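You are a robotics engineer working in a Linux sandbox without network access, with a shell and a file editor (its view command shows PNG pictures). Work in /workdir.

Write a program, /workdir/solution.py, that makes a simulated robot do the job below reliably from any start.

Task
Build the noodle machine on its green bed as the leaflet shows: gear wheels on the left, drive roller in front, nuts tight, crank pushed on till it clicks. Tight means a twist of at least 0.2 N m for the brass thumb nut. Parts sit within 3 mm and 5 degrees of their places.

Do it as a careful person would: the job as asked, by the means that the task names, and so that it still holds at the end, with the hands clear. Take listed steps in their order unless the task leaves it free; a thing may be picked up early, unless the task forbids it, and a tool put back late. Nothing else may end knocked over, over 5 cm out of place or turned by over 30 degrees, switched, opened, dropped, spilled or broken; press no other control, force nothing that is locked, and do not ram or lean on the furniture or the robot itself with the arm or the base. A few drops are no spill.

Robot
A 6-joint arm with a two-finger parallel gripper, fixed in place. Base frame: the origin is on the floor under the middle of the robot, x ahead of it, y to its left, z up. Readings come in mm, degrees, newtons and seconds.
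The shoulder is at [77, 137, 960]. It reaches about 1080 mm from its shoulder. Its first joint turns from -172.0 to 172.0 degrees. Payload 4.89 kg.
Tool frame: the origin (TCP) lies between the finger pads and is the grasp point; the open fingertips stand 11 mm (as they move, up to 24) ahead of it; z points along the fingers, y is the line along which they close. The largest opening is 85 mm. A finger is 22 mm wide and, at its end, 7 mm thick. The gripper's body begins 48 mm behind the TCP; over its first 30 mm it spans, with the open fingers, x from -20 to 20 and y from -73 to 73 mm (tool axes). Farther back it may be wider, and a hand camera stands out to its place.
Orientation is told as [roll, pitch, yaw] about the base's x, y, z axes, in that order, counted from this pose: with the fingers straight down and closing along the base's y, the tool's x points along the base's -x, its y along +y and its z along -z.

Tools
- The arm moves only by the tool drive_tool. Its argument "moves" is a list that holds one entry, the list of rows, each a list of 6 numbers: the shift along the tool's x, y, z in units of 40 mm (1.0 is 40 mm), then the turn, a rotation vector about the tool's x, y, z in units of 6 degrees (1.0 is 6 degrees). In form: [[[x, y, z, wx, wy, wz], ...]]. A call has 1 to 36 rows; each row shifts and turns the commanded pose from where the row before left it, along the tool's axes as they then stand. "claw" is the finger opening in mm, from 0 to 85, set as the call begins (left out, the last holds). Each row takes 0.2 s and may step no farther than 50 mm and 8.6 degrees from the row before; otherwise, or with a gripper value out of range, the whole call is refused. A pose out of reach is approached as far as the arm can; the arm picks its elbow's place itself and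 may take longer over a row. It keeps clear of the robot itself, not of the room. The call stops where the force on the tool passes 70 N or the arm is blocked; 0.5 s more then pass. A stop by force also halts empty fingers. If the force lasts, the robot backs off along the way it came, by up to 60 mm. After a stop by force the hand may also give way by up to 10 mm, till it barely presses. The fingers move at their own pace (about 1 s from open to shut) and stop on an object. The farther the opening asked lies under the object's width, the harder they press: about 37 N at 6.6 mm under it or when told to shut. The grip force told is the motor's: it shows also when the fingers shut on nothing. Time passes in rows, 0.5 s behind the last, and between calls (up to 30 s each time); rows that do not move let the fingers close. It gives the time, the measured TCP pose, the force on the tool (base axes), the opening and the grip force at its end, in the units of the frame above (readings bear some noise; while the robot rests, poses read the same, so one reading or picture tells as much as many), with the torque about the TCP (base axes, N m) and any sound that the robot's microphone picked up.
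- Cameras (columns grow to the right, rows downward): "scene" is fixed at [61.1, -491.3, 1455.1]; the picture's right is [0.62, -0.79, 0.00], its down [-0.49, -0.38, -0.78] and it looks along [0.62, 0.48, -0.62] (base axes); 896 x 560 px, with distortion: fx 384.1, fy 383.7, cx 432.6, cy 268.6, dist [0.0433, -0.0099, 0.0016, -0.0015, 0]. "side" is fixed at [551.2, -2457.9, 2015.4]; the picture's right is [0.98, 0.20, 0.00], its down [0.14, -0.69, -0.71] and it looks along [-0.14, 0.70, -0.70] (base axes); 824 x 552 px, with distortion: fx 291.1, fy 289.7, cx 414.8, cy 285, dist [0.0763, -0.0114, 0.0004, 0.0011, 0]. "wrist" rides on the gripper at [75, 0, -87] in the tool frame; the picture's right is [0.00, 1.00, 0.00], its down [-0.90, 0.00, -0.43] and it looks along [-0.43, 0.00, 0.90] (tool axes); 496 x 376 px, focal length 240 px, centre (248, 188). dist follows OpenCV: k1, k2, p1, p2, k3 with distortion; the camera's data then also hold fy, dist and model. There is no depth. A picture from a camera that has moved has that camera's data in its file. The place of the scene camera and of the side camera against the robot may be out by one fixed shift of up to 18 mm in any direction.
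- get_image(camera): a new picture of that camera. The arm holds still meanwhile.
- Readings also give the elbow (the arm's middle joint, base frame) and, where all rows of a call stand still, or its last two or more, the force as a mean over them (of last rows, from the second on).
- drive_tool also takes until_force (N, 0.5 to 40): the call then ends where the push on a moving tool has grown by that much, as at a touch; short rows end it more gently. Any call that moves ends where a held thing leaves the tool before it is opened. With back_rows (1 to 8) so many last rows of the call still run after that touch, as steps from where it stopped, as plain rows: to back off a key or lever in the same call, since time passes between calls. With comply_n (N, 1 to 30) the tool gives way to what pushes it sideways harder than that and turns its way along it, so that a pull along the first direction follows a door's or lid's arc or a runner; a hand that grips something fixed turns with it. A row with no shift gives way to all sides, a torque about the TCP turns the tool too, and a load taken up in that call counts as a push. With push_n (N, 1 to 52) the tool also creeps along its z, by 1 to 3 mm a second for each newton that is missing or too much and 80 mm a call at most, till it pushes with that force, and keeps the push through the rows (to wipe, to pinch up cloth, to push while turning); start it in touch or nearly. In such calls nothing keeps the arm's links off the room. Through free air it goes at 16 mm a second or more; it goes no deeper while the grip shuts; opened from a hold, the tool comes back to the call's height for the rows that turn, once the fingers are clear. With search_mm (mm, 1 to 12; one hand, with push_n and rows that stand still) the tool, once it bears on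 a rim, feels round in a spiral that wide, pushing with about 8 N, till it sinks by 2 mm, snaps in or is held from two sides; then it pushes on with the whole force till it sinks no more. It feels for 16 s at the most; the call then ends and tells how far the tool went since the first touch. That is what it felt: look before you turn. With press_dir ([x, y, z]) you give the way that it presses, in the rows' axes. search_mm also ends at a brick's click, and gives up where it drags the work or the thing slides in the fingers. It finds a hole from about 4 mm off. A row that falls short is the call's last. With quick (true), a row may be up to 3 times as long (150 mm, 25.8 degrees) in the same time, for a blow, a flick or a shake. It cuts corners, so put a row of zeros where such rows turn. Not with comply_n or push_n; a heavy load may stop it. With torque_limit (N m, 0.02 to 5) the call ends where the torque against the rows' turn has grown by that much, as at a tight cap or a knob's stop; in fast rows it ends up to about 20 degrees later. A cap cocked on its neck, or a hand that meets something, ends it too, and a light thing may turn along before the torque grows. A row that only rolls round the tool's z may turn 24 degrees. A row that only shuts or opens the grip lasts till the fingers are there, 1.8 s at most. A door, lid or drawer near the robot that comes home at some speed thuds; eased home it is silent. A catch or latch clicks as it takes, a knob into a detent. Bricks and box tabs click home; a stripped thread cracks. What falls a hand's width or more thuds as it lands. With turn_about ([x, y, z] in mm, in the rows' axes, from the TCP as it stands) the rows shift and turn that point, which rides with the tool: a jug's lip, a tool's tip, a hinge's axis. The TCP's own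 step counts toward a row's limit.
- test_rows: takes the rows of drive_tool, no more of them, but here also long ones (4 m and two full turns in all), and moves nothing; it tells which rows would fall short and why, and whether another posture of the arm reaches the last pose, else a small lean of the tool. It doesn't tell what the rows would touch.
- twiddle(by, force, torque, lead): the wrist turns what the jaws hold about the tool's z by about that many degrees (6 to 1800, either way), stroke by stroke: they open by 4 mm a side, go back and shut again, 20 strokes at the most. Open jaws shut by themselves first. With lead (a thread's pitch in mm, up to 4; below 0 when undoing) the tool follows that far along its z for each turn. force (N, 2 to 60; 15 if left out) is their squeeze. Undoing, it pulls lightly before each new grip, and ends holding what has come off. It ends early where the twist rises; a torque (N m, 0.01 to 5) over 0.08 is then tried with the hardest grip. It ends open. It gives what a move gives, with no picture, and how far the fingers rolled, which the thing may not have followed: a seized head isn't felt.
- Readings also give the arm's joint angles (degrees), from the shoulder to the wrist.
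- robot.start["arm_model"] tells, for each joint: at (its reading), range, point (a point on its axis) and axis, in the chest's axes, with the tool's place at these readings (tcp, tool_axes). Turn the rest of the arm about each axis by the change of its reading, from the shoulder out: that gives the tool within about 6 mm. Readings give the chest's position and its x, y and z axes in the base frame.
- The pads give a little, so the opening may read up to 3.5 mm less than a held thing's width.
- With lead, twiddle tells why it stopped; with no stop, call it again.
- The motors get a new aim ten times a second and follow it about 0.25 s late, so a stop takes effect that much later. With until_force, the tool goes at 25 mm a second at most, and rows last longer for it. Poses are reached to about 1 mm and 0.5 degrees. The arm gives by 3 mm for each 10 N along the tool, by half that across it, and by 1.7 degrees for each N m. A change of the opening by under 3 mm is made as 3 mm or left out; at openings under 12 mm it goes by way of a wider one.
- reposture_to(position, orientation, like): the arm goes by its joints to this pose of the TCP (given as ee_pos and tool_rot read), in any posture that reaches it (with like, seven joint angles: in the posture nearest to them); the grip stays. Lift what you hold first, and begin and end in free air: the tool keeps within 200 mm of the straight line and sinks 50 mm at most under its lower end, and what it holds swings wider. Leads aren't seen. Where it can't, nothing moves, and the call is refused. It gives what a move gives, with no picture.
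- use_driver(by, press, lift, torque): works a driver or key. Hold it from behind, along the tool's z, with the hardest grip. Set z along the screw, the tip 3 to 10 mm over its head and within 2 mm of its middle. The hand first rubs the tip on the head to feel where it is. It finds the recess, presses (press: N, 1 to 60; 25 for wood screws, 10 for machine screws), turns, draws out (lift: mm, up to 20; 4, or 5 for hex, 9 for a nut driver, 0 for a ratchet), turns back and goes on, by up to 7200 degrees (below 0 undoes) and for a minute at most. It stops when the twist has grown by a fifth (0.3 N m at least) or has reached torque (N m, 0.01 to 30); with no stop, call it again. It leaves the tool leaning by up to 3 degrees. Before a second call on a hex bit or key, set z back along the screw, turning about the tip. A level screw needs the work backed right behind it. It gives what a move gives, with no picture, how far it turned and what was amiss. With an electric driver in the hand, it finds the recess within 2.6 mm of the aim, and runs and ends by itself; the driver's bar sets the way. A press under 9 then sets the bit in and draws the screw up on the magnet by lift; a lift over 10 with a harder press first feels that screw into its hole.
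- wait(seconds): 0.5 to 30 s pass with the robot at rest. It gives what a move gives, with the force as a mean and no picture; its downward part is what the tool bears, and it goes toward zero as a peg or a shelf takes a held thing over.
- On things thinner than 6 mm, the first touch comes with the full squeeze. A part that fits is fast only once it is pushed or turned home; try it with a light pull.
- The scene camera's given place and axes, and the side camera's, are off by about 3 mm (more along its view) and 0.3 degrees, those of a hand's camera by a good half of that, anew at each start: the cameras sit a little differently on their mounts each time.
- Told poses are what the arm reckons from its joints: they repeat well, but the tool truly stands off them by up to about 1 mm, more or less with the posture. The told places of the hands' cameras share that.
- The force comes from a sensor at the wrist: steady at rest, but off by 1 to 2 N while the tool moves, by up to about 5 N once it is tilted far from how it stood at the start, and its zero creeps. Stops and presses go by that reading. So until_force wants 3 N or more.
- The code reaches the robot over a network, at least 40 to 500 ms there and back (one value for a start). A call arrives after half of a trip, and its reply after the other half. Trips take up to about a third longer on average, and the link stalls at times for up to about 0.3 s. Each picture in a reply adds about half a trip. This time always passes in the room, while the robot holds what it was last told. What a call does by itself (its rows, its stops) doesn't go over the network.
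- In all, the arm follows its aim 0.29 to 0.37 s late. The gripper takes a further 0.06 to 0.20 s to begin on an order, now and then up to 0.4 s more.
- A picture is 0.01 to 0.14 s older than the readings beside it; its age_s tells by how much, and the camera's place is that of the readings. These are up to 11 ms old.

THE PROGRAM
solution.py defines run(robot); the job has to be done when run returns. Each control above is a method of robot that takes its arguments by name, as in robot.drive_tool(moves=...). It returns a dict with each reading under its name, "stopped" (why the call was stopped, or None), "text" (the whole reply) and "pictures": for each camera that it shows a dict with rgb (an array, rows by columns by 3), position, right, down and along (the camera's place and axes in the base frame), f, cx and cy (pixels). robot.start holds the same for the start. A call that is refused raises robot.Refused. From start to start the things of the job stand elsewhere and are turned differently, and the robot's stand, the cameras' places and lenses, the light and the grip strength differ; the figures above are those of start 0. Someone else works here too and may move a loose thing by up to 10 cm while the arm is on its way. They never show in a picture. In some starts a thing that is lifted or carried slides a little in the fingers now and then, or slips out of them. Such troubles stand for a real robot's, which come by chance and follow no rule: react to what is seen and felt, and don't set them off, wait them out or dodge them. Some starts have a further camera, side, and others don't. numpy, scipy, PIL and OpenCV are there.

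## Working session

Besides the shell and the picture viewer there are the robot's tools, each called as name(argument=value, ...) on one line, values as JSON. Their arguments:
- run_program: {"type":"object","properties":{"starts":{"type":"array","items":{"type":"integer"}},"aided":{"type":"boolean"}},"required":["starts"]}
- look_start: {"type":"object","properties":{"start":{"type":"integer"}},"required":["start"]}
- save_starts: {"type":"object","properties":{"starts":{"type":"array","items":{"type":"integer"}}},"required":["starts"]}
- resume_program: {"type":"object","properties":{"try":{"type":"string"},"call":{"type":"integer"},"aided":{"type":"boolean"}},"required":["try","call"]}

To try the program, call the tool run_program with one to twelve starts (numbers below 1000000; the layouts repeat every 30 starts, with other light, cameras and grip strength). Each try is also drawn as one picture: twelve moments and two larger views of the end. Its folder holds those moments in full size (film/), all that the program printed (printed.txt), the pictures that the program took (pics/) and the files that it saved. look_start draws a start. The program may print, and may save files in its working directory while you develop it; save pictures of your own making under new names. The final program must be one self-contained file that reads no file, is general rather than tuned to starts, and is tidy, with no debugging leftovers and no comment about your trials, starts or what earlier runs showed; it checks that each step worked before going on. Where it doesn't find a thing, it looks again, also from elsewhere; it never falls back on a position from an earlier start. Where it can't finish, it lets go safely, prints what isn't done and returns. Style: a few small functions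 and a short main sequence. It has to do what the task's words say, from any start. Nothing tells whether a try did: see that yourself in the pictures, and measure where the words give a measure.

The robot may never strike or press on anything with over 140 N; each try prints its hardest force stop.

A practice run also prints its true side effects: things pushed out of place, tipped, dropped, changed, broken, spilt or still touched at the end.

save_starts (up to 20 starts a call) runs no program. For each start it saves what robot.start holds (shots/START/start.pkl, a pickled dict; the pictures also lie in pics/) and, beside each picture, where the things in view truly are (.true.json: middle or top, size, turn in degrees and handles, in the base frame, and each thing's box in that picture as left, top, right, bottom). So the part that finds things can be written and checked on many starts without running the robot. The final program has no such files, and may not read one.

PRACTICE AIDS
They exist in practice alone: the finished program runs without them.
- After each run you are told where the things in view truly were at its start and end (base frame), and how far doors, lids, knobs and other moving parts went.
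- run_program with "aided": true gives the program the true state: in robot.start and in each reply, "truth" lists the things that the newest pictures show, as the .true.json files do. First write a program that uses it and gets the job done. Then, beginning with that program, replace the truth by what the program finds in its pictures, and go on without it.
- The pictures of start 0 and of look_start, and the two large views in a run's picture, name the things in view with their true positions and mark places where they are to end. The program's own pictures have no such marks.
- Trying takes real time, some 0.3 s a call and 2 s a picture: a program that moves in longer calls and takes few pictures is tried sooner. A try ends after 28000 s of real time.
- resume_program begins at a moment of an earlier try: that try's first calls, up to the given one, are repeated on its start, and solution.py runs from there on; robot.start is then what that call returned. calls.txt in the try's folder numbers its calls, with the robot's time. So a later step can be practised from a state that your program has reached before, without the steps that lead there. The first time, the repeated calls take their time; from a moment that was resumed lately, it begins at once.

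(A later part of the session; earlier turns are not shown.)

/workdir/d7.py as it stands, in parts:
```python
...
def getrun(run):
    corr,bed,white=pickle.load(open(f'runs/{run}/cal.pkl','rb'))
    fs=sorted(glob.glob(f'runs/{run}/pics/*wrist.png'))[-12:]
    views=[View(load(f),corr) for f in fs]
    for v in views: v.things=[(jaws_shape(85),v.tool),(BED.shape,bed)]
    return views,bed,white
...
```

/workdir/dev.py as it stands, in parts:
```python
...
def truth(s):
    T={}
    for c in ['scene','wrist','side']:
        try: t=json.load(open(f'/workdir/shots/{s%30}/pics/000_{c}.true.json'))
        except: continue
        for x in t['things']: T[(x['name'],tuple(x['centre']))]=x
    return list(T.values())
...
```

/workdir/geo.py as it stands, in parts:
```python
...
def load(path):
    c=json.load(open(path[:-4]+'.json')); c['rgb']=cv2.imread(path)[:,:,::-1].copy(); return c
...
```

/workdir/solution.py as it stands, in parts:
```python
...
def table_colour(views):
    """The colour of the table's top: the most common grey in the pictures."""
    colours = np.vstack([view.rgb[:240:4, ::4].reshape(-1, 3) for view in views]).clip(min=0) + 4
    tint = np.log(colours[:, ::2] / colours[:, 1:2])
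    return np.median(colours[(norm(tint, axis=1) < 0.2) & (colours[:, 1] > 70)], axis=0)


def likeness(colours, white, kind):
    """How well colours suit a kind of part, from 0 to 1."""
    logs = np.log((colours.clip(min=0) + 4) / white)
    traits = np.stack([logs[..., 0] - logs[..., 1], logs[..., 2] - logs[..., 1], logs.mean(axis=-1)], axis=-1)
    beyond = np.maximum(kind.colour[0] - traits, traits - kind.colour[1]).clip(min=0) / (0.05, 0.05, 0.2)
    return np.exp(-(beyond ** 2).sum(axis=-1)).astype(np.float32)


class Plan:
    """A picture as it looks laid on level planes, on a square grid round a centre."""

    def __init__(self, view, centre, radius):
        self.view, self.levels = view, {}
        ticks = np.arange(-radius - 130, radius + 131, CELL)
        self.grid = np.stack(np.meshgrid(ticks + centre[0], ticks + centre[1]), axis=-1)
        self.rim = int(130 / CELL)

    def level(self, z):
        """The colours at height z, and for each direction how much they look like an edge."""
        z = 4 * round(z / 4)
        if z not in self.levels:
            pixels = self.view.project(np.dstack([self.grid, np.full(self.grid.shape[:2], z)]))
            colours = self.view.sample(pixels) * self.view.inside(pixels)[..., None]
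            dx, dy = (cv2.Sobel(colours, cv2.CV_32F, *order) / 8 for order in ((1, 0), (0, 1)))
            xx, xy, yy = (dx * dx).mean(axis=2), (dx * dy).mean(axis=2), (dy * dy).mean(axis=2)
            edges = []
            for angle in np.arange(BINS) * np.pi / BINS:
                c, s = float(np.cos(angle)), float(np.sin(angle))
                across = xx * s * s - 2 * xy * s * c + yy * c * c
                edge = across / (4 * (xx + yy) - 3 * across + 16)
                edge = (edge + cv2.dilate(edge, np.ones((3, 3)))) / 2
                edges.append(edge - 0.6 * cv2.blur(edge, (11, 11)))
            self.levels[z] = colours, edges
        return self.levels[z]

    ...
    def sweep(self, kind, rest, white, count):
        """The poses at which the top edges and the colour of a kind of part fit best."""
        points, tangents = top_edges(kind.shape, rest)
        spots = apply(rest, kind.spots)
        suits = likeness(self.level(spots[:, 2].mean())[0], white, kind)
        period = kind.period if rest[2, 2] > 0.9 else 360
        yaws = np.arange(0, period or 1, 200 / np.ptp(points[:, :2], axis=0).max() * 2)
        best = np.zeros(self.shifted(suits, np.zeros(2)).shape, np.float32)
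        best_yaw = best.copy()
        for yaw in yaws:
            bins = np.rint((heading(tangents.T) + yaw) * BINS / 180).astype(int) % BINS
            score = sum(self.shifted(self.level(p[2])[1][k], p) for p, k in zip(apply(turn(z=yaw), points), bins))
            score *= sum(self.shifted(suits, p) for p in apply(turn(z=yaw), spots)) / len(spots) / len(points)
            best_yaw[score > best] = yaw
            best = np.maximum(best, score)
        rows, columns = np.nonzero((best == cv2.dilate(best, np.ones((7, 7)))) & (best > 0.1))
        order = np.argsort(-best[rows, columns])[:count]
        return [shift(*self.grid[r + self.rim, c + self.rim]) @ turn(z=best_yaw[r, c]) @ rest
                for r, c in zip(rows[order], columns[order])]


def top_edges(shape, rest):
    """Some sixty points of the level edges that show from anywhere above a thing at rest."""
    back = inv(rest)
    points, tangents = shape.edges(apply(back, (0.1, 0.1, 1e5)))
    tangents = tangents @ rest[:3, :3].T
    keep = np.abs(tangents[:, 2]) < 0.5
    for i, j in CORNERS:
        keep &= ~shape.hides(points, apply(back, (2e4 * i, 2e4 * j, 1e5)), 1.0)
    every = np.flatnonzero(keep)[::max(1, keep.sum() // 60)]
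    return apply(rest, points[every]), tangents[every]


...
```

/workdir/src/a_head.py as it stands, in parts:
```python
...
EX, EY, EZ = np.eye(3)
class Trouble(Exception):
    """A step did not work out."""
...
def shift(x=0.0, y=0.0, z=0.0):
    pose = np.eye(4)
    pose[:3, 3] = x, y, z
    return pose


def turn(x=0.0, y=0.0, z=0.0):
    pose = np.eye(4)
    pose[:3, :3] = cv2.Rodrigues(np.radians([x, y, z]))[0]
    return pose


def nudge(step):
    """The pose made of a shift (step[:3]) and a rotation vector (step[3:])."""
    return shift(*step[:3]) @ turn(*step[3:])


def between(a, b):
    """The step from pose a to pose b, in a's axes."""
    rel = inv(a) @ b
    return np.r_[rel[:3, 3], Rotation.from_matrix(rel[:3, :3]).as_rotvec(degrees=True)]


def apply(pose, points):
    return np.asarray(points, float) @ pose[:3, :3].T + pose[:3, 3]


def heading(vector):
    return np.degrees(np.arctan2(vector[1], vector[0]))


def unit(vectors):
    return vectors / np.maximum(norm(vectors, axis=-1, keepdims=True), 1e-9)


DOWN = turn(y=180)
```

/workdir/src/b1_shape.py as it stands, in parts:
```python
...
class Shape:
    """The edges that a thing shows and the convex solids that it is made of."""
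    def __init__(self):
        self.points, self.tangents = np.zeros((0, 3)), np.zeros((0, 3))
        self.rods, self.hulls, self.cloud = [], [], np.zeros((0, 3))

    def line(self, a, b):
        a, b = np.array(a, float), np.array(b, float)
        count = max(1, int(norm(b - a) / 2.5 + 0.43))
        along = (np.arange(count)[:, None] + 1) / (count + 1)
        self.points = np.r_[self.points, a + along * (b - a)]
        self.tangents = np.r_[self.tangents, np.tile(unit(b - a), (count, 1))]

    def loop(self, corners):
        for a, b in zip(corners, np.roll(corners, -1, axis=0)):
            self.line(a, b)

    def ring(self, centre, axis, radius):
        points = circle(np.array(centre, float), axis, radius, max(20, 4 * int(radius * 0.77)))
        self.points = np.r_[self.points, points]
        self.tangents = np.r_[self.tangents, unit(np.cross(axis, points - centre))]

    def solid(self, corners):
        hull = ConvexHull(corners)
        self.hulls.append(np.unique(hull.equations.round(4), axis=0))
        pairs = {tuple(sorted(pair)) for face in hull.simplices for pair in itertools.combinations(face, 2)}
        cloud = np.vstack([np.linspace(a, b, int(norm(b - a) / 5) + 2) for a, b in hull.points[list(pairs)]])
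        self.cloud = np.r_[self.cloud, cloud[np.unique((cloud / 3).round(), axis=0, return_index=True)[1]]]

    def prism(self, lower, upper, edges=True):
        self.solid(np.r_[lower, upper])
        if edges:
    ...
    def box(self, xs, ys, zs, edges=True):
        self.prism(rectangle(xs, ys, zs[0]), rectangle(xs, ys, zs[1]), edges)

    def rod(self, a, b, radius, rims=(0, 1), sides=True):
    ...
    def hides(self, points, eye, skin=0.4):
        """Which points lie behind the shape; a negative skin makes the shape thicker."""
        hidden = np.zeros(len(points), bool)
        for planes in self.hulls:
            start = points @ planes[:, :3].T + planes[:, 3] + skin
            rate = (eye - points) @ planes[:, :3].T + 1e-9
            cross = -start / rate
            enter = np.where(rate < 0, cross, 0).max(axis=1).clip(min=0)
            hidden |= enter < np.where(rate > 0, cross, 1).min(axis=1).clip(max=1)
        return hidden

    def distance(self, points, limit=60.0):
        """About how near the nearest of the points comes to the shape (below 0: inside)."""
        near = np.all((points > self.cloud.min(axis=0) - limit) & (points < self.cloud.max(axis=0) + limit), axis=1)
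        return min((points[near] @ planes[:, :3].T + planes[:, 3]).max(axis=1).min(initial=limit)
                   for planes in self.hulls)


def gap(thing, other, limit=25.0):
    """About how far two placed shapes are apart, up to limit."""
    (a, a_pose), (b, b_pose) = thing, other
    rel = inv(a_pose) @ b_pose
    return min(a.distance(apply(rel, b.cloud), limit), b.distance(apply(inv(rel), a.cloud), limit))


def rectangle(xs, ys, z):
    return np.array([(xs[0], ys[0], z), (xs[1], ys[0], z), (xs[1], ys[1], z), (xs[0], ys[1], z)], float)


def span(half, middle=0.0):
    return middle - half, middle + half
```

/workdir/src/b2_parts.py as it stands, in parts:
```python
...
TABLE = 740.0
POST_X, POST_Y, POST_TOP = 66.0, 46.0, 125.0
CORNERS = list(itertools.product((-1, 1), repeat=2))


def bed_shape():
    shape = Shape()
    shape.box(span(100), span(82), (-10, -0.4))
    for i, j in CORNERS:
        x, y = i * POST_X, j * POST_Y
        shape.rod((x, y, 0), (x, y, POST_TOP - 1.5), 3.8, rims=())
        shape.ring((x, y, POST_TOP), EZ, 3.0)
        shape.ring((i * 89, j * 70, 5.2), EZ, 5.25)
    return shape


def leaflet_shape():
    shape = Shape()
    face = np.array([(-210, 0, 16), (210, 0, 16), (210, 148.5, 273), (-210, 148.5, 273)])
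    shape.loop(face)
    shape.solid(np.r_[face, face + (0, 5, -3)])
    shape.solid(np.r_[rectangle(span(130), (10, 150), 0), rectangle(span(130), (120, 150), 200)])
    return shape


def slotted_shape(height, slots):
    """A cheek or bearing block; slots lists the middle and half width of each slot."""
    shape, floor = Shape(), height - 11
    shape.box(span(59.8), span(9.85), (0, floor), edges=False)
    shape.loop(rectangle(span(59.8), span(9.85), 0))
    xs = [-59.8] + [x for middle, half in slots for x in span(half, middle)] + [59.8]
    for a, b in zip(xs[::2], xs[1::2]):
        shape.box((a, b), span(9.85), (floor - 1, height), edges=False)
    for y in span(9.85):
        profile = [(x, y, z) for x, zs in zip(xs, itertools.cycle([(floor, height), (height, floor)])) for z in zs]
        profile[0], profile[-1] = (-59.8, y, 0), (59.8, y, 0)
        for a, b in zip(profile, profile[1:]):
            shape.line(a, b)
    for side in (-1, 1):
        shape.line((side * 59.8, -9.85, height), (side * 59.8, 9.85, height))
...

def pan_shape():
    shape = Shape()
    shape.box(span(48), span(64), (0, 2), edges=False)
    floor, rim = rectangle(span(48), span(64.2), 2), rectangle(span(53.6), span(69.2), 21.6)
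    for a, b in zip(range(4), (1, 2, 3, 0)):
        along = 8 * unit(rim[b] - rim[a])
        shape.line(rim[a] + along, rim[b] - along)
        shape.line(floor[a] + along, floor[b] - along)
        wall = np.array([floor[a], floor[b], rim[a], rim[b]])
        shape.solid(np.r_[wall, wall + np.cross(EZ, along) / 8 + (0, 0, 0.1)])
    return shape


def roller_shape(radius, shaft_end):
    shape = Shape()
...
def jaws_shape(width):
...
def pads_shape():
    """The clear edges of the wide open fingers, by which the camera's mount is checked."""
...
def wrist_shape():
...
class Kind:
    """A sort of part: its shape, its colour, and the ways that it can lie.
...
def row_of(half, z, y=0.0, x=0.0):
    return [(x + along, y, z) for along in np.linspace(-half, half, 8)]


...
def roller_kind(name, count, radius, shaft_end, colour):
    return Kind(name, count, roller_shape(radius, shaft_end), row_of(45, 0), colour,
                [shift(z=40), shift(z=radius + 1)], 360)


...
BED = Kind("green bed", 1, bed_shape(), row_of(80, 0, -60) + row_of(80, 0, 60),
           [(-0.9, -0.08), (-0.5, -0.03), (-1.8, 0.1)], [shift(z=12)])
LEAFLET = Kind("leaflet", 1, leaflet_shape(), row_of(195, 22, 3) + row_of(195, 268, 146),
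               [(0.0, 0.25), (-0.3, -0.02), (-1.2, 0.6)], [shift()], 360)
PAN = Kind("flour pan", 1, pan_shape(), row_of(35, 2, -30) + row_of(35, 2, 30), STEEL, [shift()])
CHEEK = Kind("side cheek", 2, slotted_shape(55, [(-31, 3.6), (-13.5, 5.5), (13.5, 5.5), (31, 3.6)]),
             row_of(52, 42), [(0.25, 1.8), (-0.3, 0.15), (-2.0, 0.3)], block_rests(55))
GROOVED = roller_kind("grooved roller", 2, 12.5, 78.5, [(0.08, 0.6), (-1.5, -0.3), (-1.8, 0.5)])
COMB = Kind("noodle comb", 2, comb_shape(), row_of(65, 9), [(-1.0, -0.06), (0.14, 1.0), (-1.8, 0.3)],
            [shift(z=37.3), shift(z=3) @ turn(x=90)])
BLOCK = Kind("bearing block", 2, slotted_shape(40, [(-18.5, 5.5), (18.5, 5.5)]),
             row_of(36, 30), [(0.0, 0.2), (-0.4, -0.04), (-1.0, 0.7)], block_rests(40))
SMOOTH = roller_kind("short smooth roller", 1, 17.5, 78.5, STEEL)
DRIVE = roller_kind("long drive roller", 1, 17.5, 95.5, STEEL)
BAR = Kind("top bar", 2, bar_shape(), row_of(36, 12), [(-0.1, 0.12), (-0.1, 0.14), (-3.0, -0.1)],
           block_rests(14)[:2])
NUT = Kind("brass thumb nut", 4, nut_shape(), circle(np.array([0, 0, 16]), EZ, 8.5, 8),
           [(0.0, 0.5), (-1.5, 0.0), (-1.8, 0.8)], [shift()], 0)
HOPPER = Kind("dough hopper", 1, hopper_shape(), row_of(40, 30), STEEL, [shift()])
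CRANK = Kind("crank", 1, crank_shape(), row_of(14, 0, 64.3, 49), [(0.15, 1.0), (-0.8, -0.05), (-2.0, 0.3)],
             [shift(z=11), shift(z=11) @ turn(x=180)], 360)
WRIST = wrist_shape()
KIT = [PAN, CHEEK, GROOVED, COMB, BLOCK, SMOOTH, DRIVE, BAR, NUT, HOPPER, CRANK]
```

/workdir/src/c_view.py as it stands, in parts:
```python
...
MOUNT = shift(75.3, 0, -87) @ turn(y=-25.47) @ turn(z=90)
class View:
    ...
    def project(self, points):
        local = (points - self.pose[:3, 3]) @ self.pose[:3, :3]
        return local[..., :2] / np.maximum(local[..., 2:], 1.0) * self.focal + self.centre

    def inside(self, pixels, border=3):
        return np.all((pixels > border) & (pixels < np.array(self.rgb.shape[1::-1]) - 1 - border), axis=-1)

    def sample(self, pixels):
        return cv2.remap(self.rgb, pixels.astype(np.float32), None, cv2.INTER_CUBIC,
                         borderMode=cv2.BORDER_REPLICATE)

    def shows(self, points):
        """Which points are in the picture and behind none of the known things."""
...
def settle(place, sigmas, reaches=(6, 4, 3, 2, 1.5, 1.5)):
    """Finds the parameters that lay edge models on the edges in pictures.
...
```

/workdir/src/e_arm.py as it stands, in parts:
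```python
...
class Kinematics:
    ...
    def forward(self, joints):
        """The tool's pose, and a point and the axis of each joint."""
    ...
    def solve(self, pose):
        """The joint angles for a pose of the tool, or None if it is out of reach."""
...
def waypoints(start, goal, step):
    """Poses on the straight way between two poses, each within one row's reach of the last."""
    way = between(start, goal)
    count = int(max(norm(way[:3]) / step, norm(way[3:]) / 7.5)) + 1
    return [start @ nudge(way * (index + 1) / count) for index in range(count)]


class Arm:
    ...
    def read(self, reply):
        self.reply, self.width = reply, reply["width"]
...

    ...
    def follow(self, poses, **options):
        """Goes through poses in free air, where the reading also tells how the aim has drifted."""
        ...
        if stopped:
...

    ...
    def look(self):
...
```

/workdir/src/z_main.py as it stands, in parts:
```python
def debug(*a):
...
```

View /workdir/v/a.png

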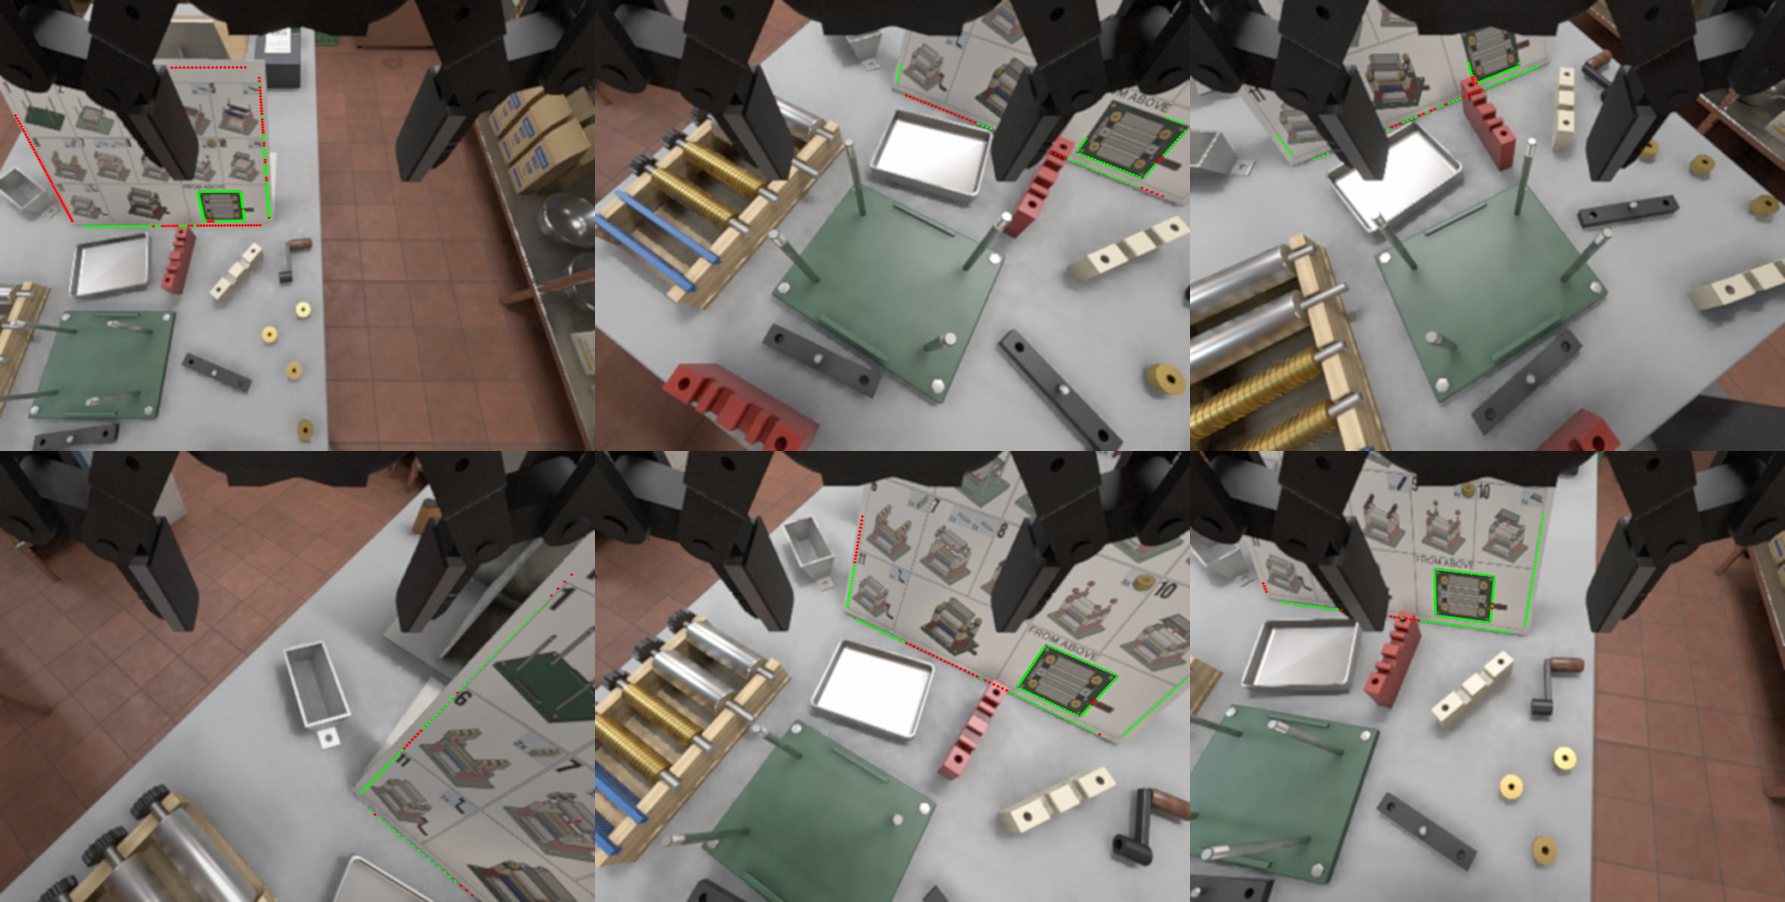

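```bash
cd /workdir; python3 - <<'EOF'
import re
p='src/b2_parts.py'; s=open(p).read()
def sub(name,new):
    global s
    i=s.index(f'def {name}('); j=s.index('\n\n\n',i)
    s=s[:i]+new.strip('\n')+s[j:]
sub('bed_shape','''
def bed_shape():
    shape = Shape()
    shape.box(span(100), span(82), (-10, -0.4))
    for i, j in CORNERS:
        x, y = i * POST_X, j * POST_Y
        shape.rod((x, y, 0), (x, y, POST_TOP - 1.5), 3.8, rims=())
        shape.ring((x, y, POST_TOP), EZ, 3.0)
        shape.ring((i * 89, j * 70, 5.2), EZ, 5.25)
    for y in span(76.5):
        shape.box(span(40), span(2.5, y), (-1, 5), edges=False)
    return shape
''')
sub('leaflet_shape','''
def leaflet_shape():
    """The leaning sheet with its frame and its dark last panel, and the stand behind it."""
    shape = Shape()
    shape.loop(apply(SHEET, rectangle((67.4, 150.8), (11, 79.2), 0)))
    for x in span(202):
        shape.line(*apply(SHEET, [(x, 0, 0), (x, 150, 0)]))
    shape.solid(apply(SHEET, np.r_[rectangle(span(211), (-6, 302), 0), rectangle(span(211), (-6, 302), -6)]))
    shape.solid(np.r_[rectangle(span(211), (10, 170), 0), rectangle(span(130), (130, 170), 200)])
    return shape


def rack_shape():
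    shape, slots = Shape(), [y for _, y, _ in RACK_SLOTS]
    shape.box(span(73.3), span(127.8), (0, 6), edges=False)
    for side in (-1, 1):
        shape.box(span(7.3, side * 66), span(127.8), (6, 43.6), edges=False)
        for x, (a, b) in itertools.product(span(7.3, side * 66), zip(slots, slots[1:])):
            shape.line((x, a + 8, 43.6), (x, b - 8, 43.6))
        for y in span(127.8):
            shape.line((side * 59, y, 43.6), (side * 73, y, 43.6))
    return shape
''')
sub('pan_shape','''
def pan_shape():
    shape = Shape()
    shape.box(span(48), span(64), (0, 2), edges=False)
    foot, rim = rectangle(span(49), span(64.6), 0), rectangle(span(52), span(67.6), 21)
    for a, b in zip(range(4), (1, 2, 3, 0)):
        along = 9 * unit(rim[b] - rim[a])
        for x, y, z in ((53.9, 69.3, 20.8), (51, 66.6, 20.8), (48, 63.6, 3)):
            corners = rectangle(span(x), span(y), z)
            shape.line(corners[a] + along, corners[b] - along)
        wall = np.array([foot[a], foot[b], rim[a], rim[b]])
        shape.solid(np.r_[wall, wall - np.cross(EZ, along) / 9 + (0, 0, 0.1)])
    return shape
''')
s=s.replace("CORNERS = list(itertools.product((-1, 1), repeat=2))","CORNERS = list(itertools.product((-1, 1), repeat=2))\nSHEET = shift(z=5.8) @ turn(x=60)")
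i=s.index('LEAFLET = Kind'); j=s.index('PAN = Kind')
s=s[:i]+'''LEAFLET = Kind("leaflet", 1, leaflet_shape(), apply(SHEET, row_of(60, 0, 5, 110)),
               [(-0.1, 0.3), (-0.3, 0.1), (-1.4, 0.6)], [shift()], 360)
'''+s[j:]
s=s.replace('''WRIST = wrist_shape()
KIT = [PAN, CHEEK, GROOVED, COMB, BLOCK, SMOOTH, DRIVE, BAR, NUT, HOPPER, CRANK]''','''RACK_SLOTS = [(COMB, -112, 37.3), (COMB, -80, 37.3), (GROOVED, -40.9, 40), (GROOVED, 4.1, 40),
              (DRIVE, 54.2, 40), (SMOOTH, 107.2, 40)]
RACK = Kind("rack", 1, rack_shape(), row_of(0, 43, 30, 66) + row_of(0, 43, -60, -66),
            [(0.05, 0.6), (-0.9, -0.1), (-1.5, 0.6)], [shift()], 360)
WRIST = wrist_shape()
KIT = [PAN, CHEEK, GROOVED, COMB, BLOCK, SMOOTH, DRIVE, BAR, NUT, HOPPER, CRANK]''')
s=s.replace("[shift(z=40), shift(z=radius + 1)], 360)","[shift(z=radius + 1)], 360)")
open(p,'w').write(s)
EOF
cat > src/d_search.py <<'EOF'


# ---------------------------------------------------------------- finding things

CELL, BINS = 2.5, 12
UPRIGHT = (8, 8, 0.5, 0.01, 0.01, 6)


class Thing:
    def __init__(self, kind, pose):
        self.kind, self.shape, self.pose = kind, kind.shape, pose


def table_colour(views):
    """The colour of the table's top: the most common grey in the pictures."""
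    colours = np.vstack([view.rgb[:240:4, ::4].reshape(-1, 3) for view in views]).clip(min=0) + 4
    tint = np.log(colours[:, ::2] / colours[:, 1:2])
    return np.median(colours[(norm(tint, axis=1) < 0.2) & (colours[:, 1] > 70)], axis=0)


def likeness(colours, white, kind):
    """How well colours suit a kind of part, from 0 to 1."""
    logs = np.log((colours.clip(min=0) + 4) / white)
    traits = np.stack([logs[..., 0] - logs[..., 1], logs[..., 2] - logs[..., 1], logs.mean(axis=-1)], axis=-1)
    beyond = np.maximum(kind.colour[0] - traits, traits - kind.colour[1]).clip(min=0) / (0.05, 0.05, 0.2)
    return np.exp(-(beyond ** 2).sum(axis=-1)).astype(np.float32)


class Plan:
    """A picture as it looks laid on level planes, on a square grid round a centre."""

    def __init__(self, view, centre, radius):
        self.view, self.levels = view, {}
        ticks = np.arange(-radius - 130, radius + 131, CELL)
        self.grid = np.stack(np.meshgrid(ticks + centre[0], ticks + centre[1]), axis=-1)
        self.rim = int(130 / CELL)

    def level(self, z):
        """The colours at height z, and for each direction how much they look like an edge."""
        z = 4 * round(z / 4)
        if z not in self.levels:
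            pixels = self.view.project(np.dstack([self.grid, np.full(self.grid.shape[:2], z)]))
            colours = self.view.sample(pixels) * self.view.inside(pixels)[..., None]
            dx, dy = (cv2.Sobel(colours, cv2.CV_32F, *order) / 8 for order in ((1, 0), (0, 1)))
            xx, xy, yy = (dx * dx).mean(axis=2), (dx * dy).mean(axis=2), (dy * dy).mean(axis=2)
            edges = []
            for angle in np.arange(BINS) * np.pi / BINS:
                c, s = float(np.cos(angle)), float(np.sin(angle))
                across = xx * s * s - 2 * xy * s * c + yy * c * c
                edge = across / (4 * (xx + yy) - 3 * across + 16)
                edge = (edge + cv2.dilate(edge, np.ones((3, 3)))) / 2
                edges.append(edge - 0.6 * cv2.blur(edge, (11, 11)))
            self.levels[z] = colours, edges
        return self.levels[z]

    def shifted(self, image, offset):
        x, y = np.rint(offset[:2] / CELL).astype(int).clip(-self.rim, self.rim) + self.rim
        size = len(image) - 2 * self.rim
        return image[y:y + size, x:x + size]

    def sweep(self, kind, rest, white, count):
        """The poses at which the top edges and the colour of a kind of part fit best."""
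        rest = shift(z=TABLE) @ rest
        points, tangents = top_edges(kind.shape, rest)
        spots = apply(rest, kind.spots)
        suits = likeness(self.level(spots[:, 2].mean())[0], white, kind)
        period = kind.period if rest[2, 2] > 0.9 else 360
        yaws = np.arange(0, period or 1, 400 / np.ptp(points[:, :2], axis=0).max())
        best = np.zeros(self.shifted(suits, np.zeros(2)).shape, np.float32)
        best_yaw = best.copy()
        for yaw in yaws:
            bins = np.rint((heading(tangents.T) + yaw) * BINS / 180).astype(int) % BINS
            score = sum(self.shifted(self.level(p[2])[1][k], p) for p, k in zip(apply(turn(z=yaw), points), bins))
            score *= sum(self.shifted(suits, p) for p in apply(turn(z=yaw), spots)) / len(spots) / len(points)
            best_yaw[score > best] = yaw
            best = np.maximum(best, score)
        rows, columns = np.nonzero((best == cv2.dilate(best, np.ones((7, 7)))) & (best > 0.1))
        order = np.argsort(-best[rows, columns])[:count]
        return [shift(*self.grid[r + self.rim, c + self.rim]) @ turn(z=best_yaw[r, c]) @ rest
                for r, c in zip(rows[order], columns[order])]


def top_edges(shape, rest):
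    """Some sixty points of the level edges that show from anywhere above a thing at rest."""
    back = inv(rest)
    points, tangents = shape.edges(apply(back, (0.1, 0.1, 1e5)))
    tangents = tangents @ rest[:3, :3].T
    keep = np.abs(tangents[:, 2]) < 0.5
    for i, j in CORNERS:
        keep &= ~shape.hides(points, apply(back, (2e4 * i, 2e4 * j, 1e5)), 1.0)
    every = np.flatnonzero(keep)[::max(1, keep.sum() // 60)]
    return apply(rest, points[every]), tangents[every]


def level(pose):
    """The pose at the same place with the base's axes."""
    return shift(*pose[:3, 3])


def fit(views, things, sigmas=UPRIGHT, reaches=(4, 3, 2, 1.5), frame=None):
    """The move of a group of things that fits the pictures best, and how sure that is, from 0 to 1.

    The sigmas count along and about the axes of frame, else of the base, at the first thing.
    """
    frame = level(things[0].pose) if frame is None else frame
    local = [(thing.shape, inv(frame) @ thing.pose) for thing in things]
    step, share, count = settle(
        lambda step: [(view, shape, frame @ nudge(step) @ pose) for view in views for shape, pose in local],
        sigmas, reaches)
    enough = 0.3 * len(things[0].shape.edges(1e3 * EZ)[0])
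    return frame @ nudge(step) @ inv(frame), share * min(1.0, count / enough)


def locate(views, kind, guess, white, sigmas=UPRIGHT, reaches=(4, 3, 2, 1.5)):
    """How sure it is, by edges and colour, that a part lies near a guess, and its pose."""
    views = [view for view in views if view.shows(apply(guess, kind.spots)).mean() > 0.3]
    views = sorted(views, key=lambda view: norm(view.pose[:3, 3] - guess[:3, 3]))[:4]
    if not views:
        return 0.0, guess
    move, sure = fit(views, [Thing(kind, guess)], sigmas, reaches)
    spots = apply(move @ guess, kind.spots)
    colours = np.vstack([view.sample(view.project(spots)[None])[0][view.shows(spots)] for view in views])
    return sure * min(1.0, 1.4 * likeness(colours, white, kind).sum() / max(len(colours), 1)), move @ guess


def surest(findings):
    return max(findings, key=lambda finding: finding[0], default=(0.0, None))


def around(pose, size):
    """The pose and its four level neighbours."""
    return [pose @ shift(x * size, y * size) for x, y in ((0, 0), (1, 0), (-1, 0), (0, 1), (0, -1))]


def search(views, spots, kinds, white, radius=180, tumbled=False):
    """Likely places of kinds of part round the spots that the views were aimed at, the surest first."""
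    guesses = []
    for view, spot in zip(views, spots):
        plan = Plan(view, spot, radius)
        for kind in kinds:
            for rest in kind.rests if tumbled else kind.rests[:1]:
                guesses += [(kind, guess) for guess in plan.sweep(kind, rest, white, kind.count + 2)
                            if all(norm(between(guess, other) / (1, 1, 1, 1, 1, 2)) > 4
                                   for same, other in guesses if same is kind)]
    findings = [(*locate(views, kind, guess, white), kind) for kind, guess in guesses]
    return sorted(findings, key=lambda finding: -finding[0])
EOF
cat > src/f_bench.py <<'EOF'


# ---------------------------------------------------------------- the bench

SURVEY = [(230, -90), (0, -90), (-230, -90), (-260, 110), (-260, 290), (0, 150), (230, 130)]
SURE = 0.48


class Bench:
    """What stands where on the table, and how the hand gets round it."""

    def __init__(self, arm):
        self.arm, self.white = arm, None
        self.bed = self.leaflet = self.rack = None
        self.loose, self.built = [], []
        self.held = None

    def things(self, but=()):
        return [thing for thing in (self.bed, self.leaflet, self.rack, *self.loose, *self.built)
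                if thing and thing not in but]

    def room(self, pieces, but=()):
        """How near placed shapes come to the table and the things on it."""
        gaps = [apply(pose, shape.cloud)[:, 2].min() - TABLE + 4 for shape, pose in pieces]
        return min(gaps + [gap(piece, (thing.shape, thing.pose)) for piece in pieces for thing in self.things(but)])

    def clearance(self, tool, width, but=(), load=None):
        """How near the arm, the hand and its load come to things; below 0 if the pose can't be taken."""
        joints = self.arm.kinematics.solve(tool)
        if joints is None:
            return -100.0
        links = self.arm.kinematics.links(joints)
        gaps = [links[:, 2].min() - TABLE - 120]
        if self.leaflet:
            gaps.append(LEAFLET.shape.distance(apply(inv(self.leaflet.pose), links), 100) - 62)
        pieces = [(jaws_shape(round(width)), tool), (WRIST, tool)]
        return min(*gaps, self.room(pieces + ([(load.shape, tool @ load.pose)] if load else []), but))

    def route(self, goal, height):
        """The way to a goal that goes up to a height, across and down, or None if out of reach."""
        start, kinematics = self.arm.aim, self.arm.kinematics
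        ends = [shift(z=max(0, height - pose[2, 3])) @ pose for pose in (start, goal)]
        a, b = (kinematics.solve(pose) for pose in ends)
        if a is None or b is None:
            return None
        count = int(max(norm(ends[1][:3, 3] - ends[0][:3, 3]) / 35, np.abs(b - a).sum() / 12)) + 1
        corners = [start]
        for share in np.linspace(0, 1, count + 1):
            pose = kinematics.forward(a + share * (b - a))[0]
            pose[:3, 3] = ends[0][:3, 3] + share * (ends[1][:3, 3] - ends[0][:3, 3])
            corners.append(pose)
        corners[1], corners[-1] = ends
        corners.append(goal)
        return [pose for a, b in zip(corners, corners[1:]) if norm(between(a, b)) > 0.05
                for pose in waypoints(a, b, 36)]

    def travel(self, goal, **options):
        """Takes the hand to a goal by the lowest way that clears everything."""
        routes, width = [], options.get("claw", self.arm.width)
        for height in range(860, 1101, 30):
            way = self.route(goal, height)
            if way is not None:
                room = min((self.clearance(pose, width, load=self.held) for pose in way[:-1]), default=25)
                routes.append((room, way))
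                if room > 18:
                    break
        if not routes:
            raise Trouble("a place is out of reach")
        room, way = max(routes, key=lambda route: min(route[0] + 1, routes[-1][0]))
        debug("travel", len(way), room, max([p[2, 3] for p in way] + [0]))
        self.arm.follow(way, **options)

    def viewpoint(self, target, distance, yaw=None):
        """A free pose of the tool from which the camera sees a point from above."""
        bearing = self.arm.kinematics.bearing(target)
        for lean, more, swing in itertools.product((0, 10, 20, 30, 40), (0, 40), (0, -30, 30)):
            tool = turn(z=(bearing if yaw is None else yaw) + swing) @ turn(y=-lean) @ DOWN
            tool = shift(*target - apply(tool @ MOUNT, (0, -0.12 * distance, distance + more))) @ tool
            if self.clearance(tool, 85) > 15:
                return tool
        raise Trouble("there is no free view of a place")

    def look_at(self, target, distance, yaw=None):
        self.travel(self.viewpoint(np.array(target, float), distance, yaw), claw=85)
        return self.arm.look()

    def screened(self, views, but=()):
        """The views, told which known things may hide others in them."""
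        for view in views:
            view.things[1:] = [(thing.shape, thing.pose) for thing in self.things(but)]
        return views

    def find_bed(self):
        """Looks over the table from high up, in several directions if need be."""
        for bearing in (0, -35, 35, -70, 70):
            self.travel(turn(z=bearing) @ shift(540, 0, 1200) @ DOWN, claw=85)
            view = self.arm.look()
            self.white = table_colour([view])
            for sure, pose, _ in search([view], [apply(turn(z=bearing), (620, 0, 0))], [BED], self.white, 420)[:1]:
                if sure > 0.55:
                    away = pose[:2, 1] @ pose[:2, 3] > 0
                    self.bed = Thing(BED, pose if away else pose @ turn(z=180))
                    return
        raise Trouble("the green bed is not to be seen")

    def calibrate(self):
        """Looks at the bed from several sides, to learn its pose and how the camera sits."""
        bed, pads = self.bed.pose, pads_shape()
        views = [self.look_at(apply(bed, (0, 0, 45)), 270, heading(bed[:3, 1]) + swing)
                 for swing in (90, 30, -30, -90)]
        bare = [copy.copy(view) for view in views]
        for view in bare:
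            view.things = []

        def place(values):
            for view, twin in zip(views, bare):
                view.pose = twin.pose = view.told @ nudge(values[:6])
                yield view, BED.shape, bed @ nudge(values[6:])
                yield twin, pads, view.tool

        values, share, _ = settle(place, (2, 2, 2, 0.2, 0.2, 0.2, 8, 8, 3, 0.01, 0.01, 5), (8, 6, 4, 3, 2, 1.5, 1.5))
        if share < 0.5:
            raise Trouble("the bed does not show clearly")
        self.arm.correction, self.bed.pose = nudge(values[:6]), bed @ nudge(values[6:])
        self.white = table_colour(views)
        debug("cal", values[:6], share, self.bed.pose[:3, 3], heading(self.bed.pose[:3, 1]), self.white, self.arm.bias)

    def missing(self):
        """The kinds of part of which not all are accounted for."""
        known = [thing.kind for thing in (*self.loose, *self.built, self.held) if thing]
        return [kind for kind in KIT if known.count(kind) < kind.count]

    def find_leaflet(self, views):
        guesses = [self.bed.pose @ shift(x, y, -12) for x in range(-20, 200, 12) for y in (240, 256, 272)]
        sure, pose = surest(locate(views, LEAFLET, guess, self.white, reaches=(6, 3, 1.5)) for guess in guesses)
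        debug("leaflet", sure, (inv(self.bed.pose) @ pose)[:3, 3])
        if sure > 0.3:
            self.leaflet = Thing(LEAFLET, pose)

    def find_rack(self, views, spots):
        """Finds the rack by a comb in it, and with it the rollers and combs in their slots."""
        findings = []
        for _, comb, _ in search(views, spots, [COMB], self.white)[:3]:
            for (_, y, z), yaw in itertools.product(RACK_SLOTS[:2], (0, 180)):
                pose = comb @ turn(z=yaw) @ shift(0, -y, -z)
                group = [Thing(RACK, pose), *(Thing(kind, pose @ shift(0, y, z)) for kind, y, z in RACK_SLOTS)]
                near = sorted(views, key=lambda view: norm(view.pose[:3, 3] - pose[:3, 3]))[:3]
                move, sure = fit(near, group)
                findings.append((sure, [Thing(thing.kind, move @ thing.pose) for thing in group]))
        sure, group = surest(findings)
        debug("rack", np.sort([f[0] for f in findings]))
        if sure > 0.42:
            self.rack = group[0]
            self.loose += group[1:]

    def take_stock(self, views, spots, tumbled=False):
        """Adds the missing parts that show in the views."""
        for sure, pose, kind in search(self.screened(views), spots, self.missing(), self.white, tumbled=tumbled):
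            if sure > SURE - 0.1 and kind in self.missing() and self.room([(kind.shape, pose)]) > -2:
                sure, pose = surest(locate(self.screened(views), kind, guess, self.white, reaches=(2, 1.5, 1.5))
                                    for guess in around(pose, 3))
                debug("found", kind.name, sure, pose[:3, 3], heading(pose[:3, 0]))
                if sure > SURE:
                    self.loose.append(Thing(kind, pose))

    def survey(self, distance=370, tumbled=False):
        """Looks over the whole table for all that is not accounted for."""
        spots = [apply(self.bed.pose, (x, y, 0)) for x, y in SURVEY]
        views = self.screened([self.look_at(spot, distance) for spot in spots])
        if not self.leaflet:
            self.find_leaflet(views)
        if not self.rack:
            self.find_rack(views, spots)
        self.take_stock(views, spots, tumbled)
EOF
python3 - <<'EOF'
p='/workdir/src/b1_shape.py'; s=open(p).read()
s=s.replace('''    rel = inv(a_pose) @ b_pose
    return''','''    rel = inv(a_pose) @ b_pose
    if norm(apply(rel, b.middle) - a.middle) > a.radius + b.radius + limit:
        return limit
    return''')
s=s.replace('''return_index=True)[1]]]
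''','''return_index=True)[1]]]
        self.middle = (self.cloud.min(axis=0) + self.cloud.max(axis=0)) / 2
        self.radius = norm(self.cloud - self.middle, axis=1).max()
''')
s=s.replace('''        self.rods, self.hulls, self.cloud = [], [], np.zeros((0, 3))
''','''        self.rods, self.hulls, self.cloud = [], [], np.zeros((0, 3))
        self.middle, self.radius = np.zeros(3), 0.0
''')
s=s.replace('''        hidden = np.zeros(len(points), bool)
        for planes in self.hulls:
''','''        hidden = np.zeros(len(points), bool)
        if not np.any(norm(np.cross(unit(points - eye), self.middle - eye), axis=1) < self.radius):
            return hidden
        for planes in self.hulls:
''')
open(p,'w').write(s)
EOF
cat > d11.py <<'EOF'
from d7 import *
class A: pass
for run in sys.argv[1:]:
    s=int(run.split('start')[1]); views,bed,white=getrun(run); T=truth(s); t0=time.time()
    b=Bench(None); b.bed=Thing(BED,bed); b.white=white; it=iter(views[5:]); b.look_at=lambda *a:next(it)
    b.survey(); print('missing',[k.name for k in b.missing()],time.time()-t0)
    for t in b.loose:
        c=apply(t.pose,t.shape.middle); print(t.kind.name[:6],round(min([norm(c[:2]-x['centre'][:2]) for x in T if x['name']==t.kind.name],default=-1),1),end='; ')
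    print()
EOF
python3 d11.py 008_start0 008_start1 & python3 d11.py 008_start2 008_start3 > o2.txt; wait; grep -v found o2.txt
```

```text
leaflet 0.83 [108.96 255.37 -12.27]
rack [0.17 0.19 0.21 0.22 0.23 0.25 0.25 0.26 0.29 0.4  0.62 0.62]
found top bar 0.9 [ 547.6  -262.18  739.63] 29.98
found top bar 0.88 [ 571.03 -402.09  739.63] 137.68
found brass thumb nut 0.82 [ 479.35 -340.52  739.74] 0.0
found side cheek 0.81 [ 430.54 -232.28  739.  ] 108.5
found bearing block 0.81 [529.96 -98.15 739.69] 47.25
found brass thumb nut 0.81 [ 379.71 -300.66  739.82] 0.0
found crank 0.8 [ 564.49 -452.36  750.62] -139.64
found side cheek 0.79 [ 665.3  -340.62  739.43] 126.74
found brass thumb nut 0.82 [ 475.31 -406.25  739.88] -0.0
found flour pan 0.78 [ 772.07 -282.07  739.89] 136.63
found bearing block 0.77 [ 642.13 -411.1   739.56] 132.96
found brass thumb nut 0.76 [ 393.83 -367.09  739.93] 0.0
found dough hopper 0.68 [1064.85 -173.24  739.67] 103.43
missing [] 20.35809826850891
noodle 0.6; noodle 0.7; groove 1.3; groove 0.8; long d 1.7; short  0.7; top ba 1.0; top ba 0.1; brass  0.6; side c 0.6; bearin 0.9; brass  0.8; crank -1; side c 0.5; brass  65.4; flour  0.1; bearin 0.2; brass  67.7; dough  0.8; 
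leaflet 0.81 [ 60.   257.14 -12.18]
rack [0.14 0.15 0.15 0.16 0.21 0.21 0.22 0.22 0.28 0.32 0.62 0.62]
found brass thumb nut 0.86 [370.74 -14.38 740.02] -0.0
found top bar 0.83 [449.02 133.05 739.5 ] 69.9
found dough hopper 0.79 [792.23 580.67 739.79] 55.7
found top bar 0.76 [360.19 337.02 739.58] 96.95
found side cheek 0.77 [639.58 220.83 739.65] 175.72
found brass thumb nut 0.77 [550.53 -11.6  739.9 ] -0.0
found bearing block 0.75 [318.42  86.03 739.95] 77.69
found crank 0.75 [609.32  34.04 750.85] -83.39
found bearing block 0.74 [616.34 109.57 739.37] 142.37
found brass thumb nut 0.74 [508.15  47.02 739.6 ] 0.0
found brass thumb nut 0.71 [452.03   3.8  739.64] 0.0
found side cheek 0.68 [299.36 365.54 740.  ] 94.68
found flour pan 0.76 [634.56 355.51 739.63] 11.3
missing [] 18.605021953582764
noodle 0.8; noodle 0.8; groove 0.3; groove 0.5; long d 0.9; short  0.3; brass  0.8; top ba 0.1; dough  0.4; top ba 1.2; side c 1.3; brass  72.4; bearin 0.4; crank -1; bearin 0.5; brass  0.2; brass  70.7; side c 0.6; flour  0.7; 
leaflet 0.88 [ 60.16 256.88 -12.4 ]
rack [0.13 0.22 0.27 0.28 0.29 0.3  0.61 0.61]
missing [] 15.701364755630493
noodle 0.4; noodle 1.0; groove 1.2; groove 1.1; long d 0.9; short  0.7; brass  0.9; flour  0.5; top ba 0.8; crank -1; top ba 1.0; brass  0.1; bearin 0.2; brass  81.9; side c 1.0; bearin 0.8; dough  0.2; brass  147.5; side c 0.7; 
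leaflet 0.88 [ 59.92 257.19 -12.09]
rack [0.15 0.17 0.19 0.22 0.24 0.24 0.29 0.3  0.3  0.34 0.66 0.66]
missing [] 19.537381410598755
noodle 1.4; noodle 0.3; groove 1.7; groove 1.4; long d 0.9; short  1.1; top ba 0.5; top ba 0.8; bearin 0.3; brass  1.1; side c 0.7; bearin 0.4; dough  0.9; flour  0.3; side c 0.2; brass  273.7; brass  51.7; brass  1.4; crank -1; 
```

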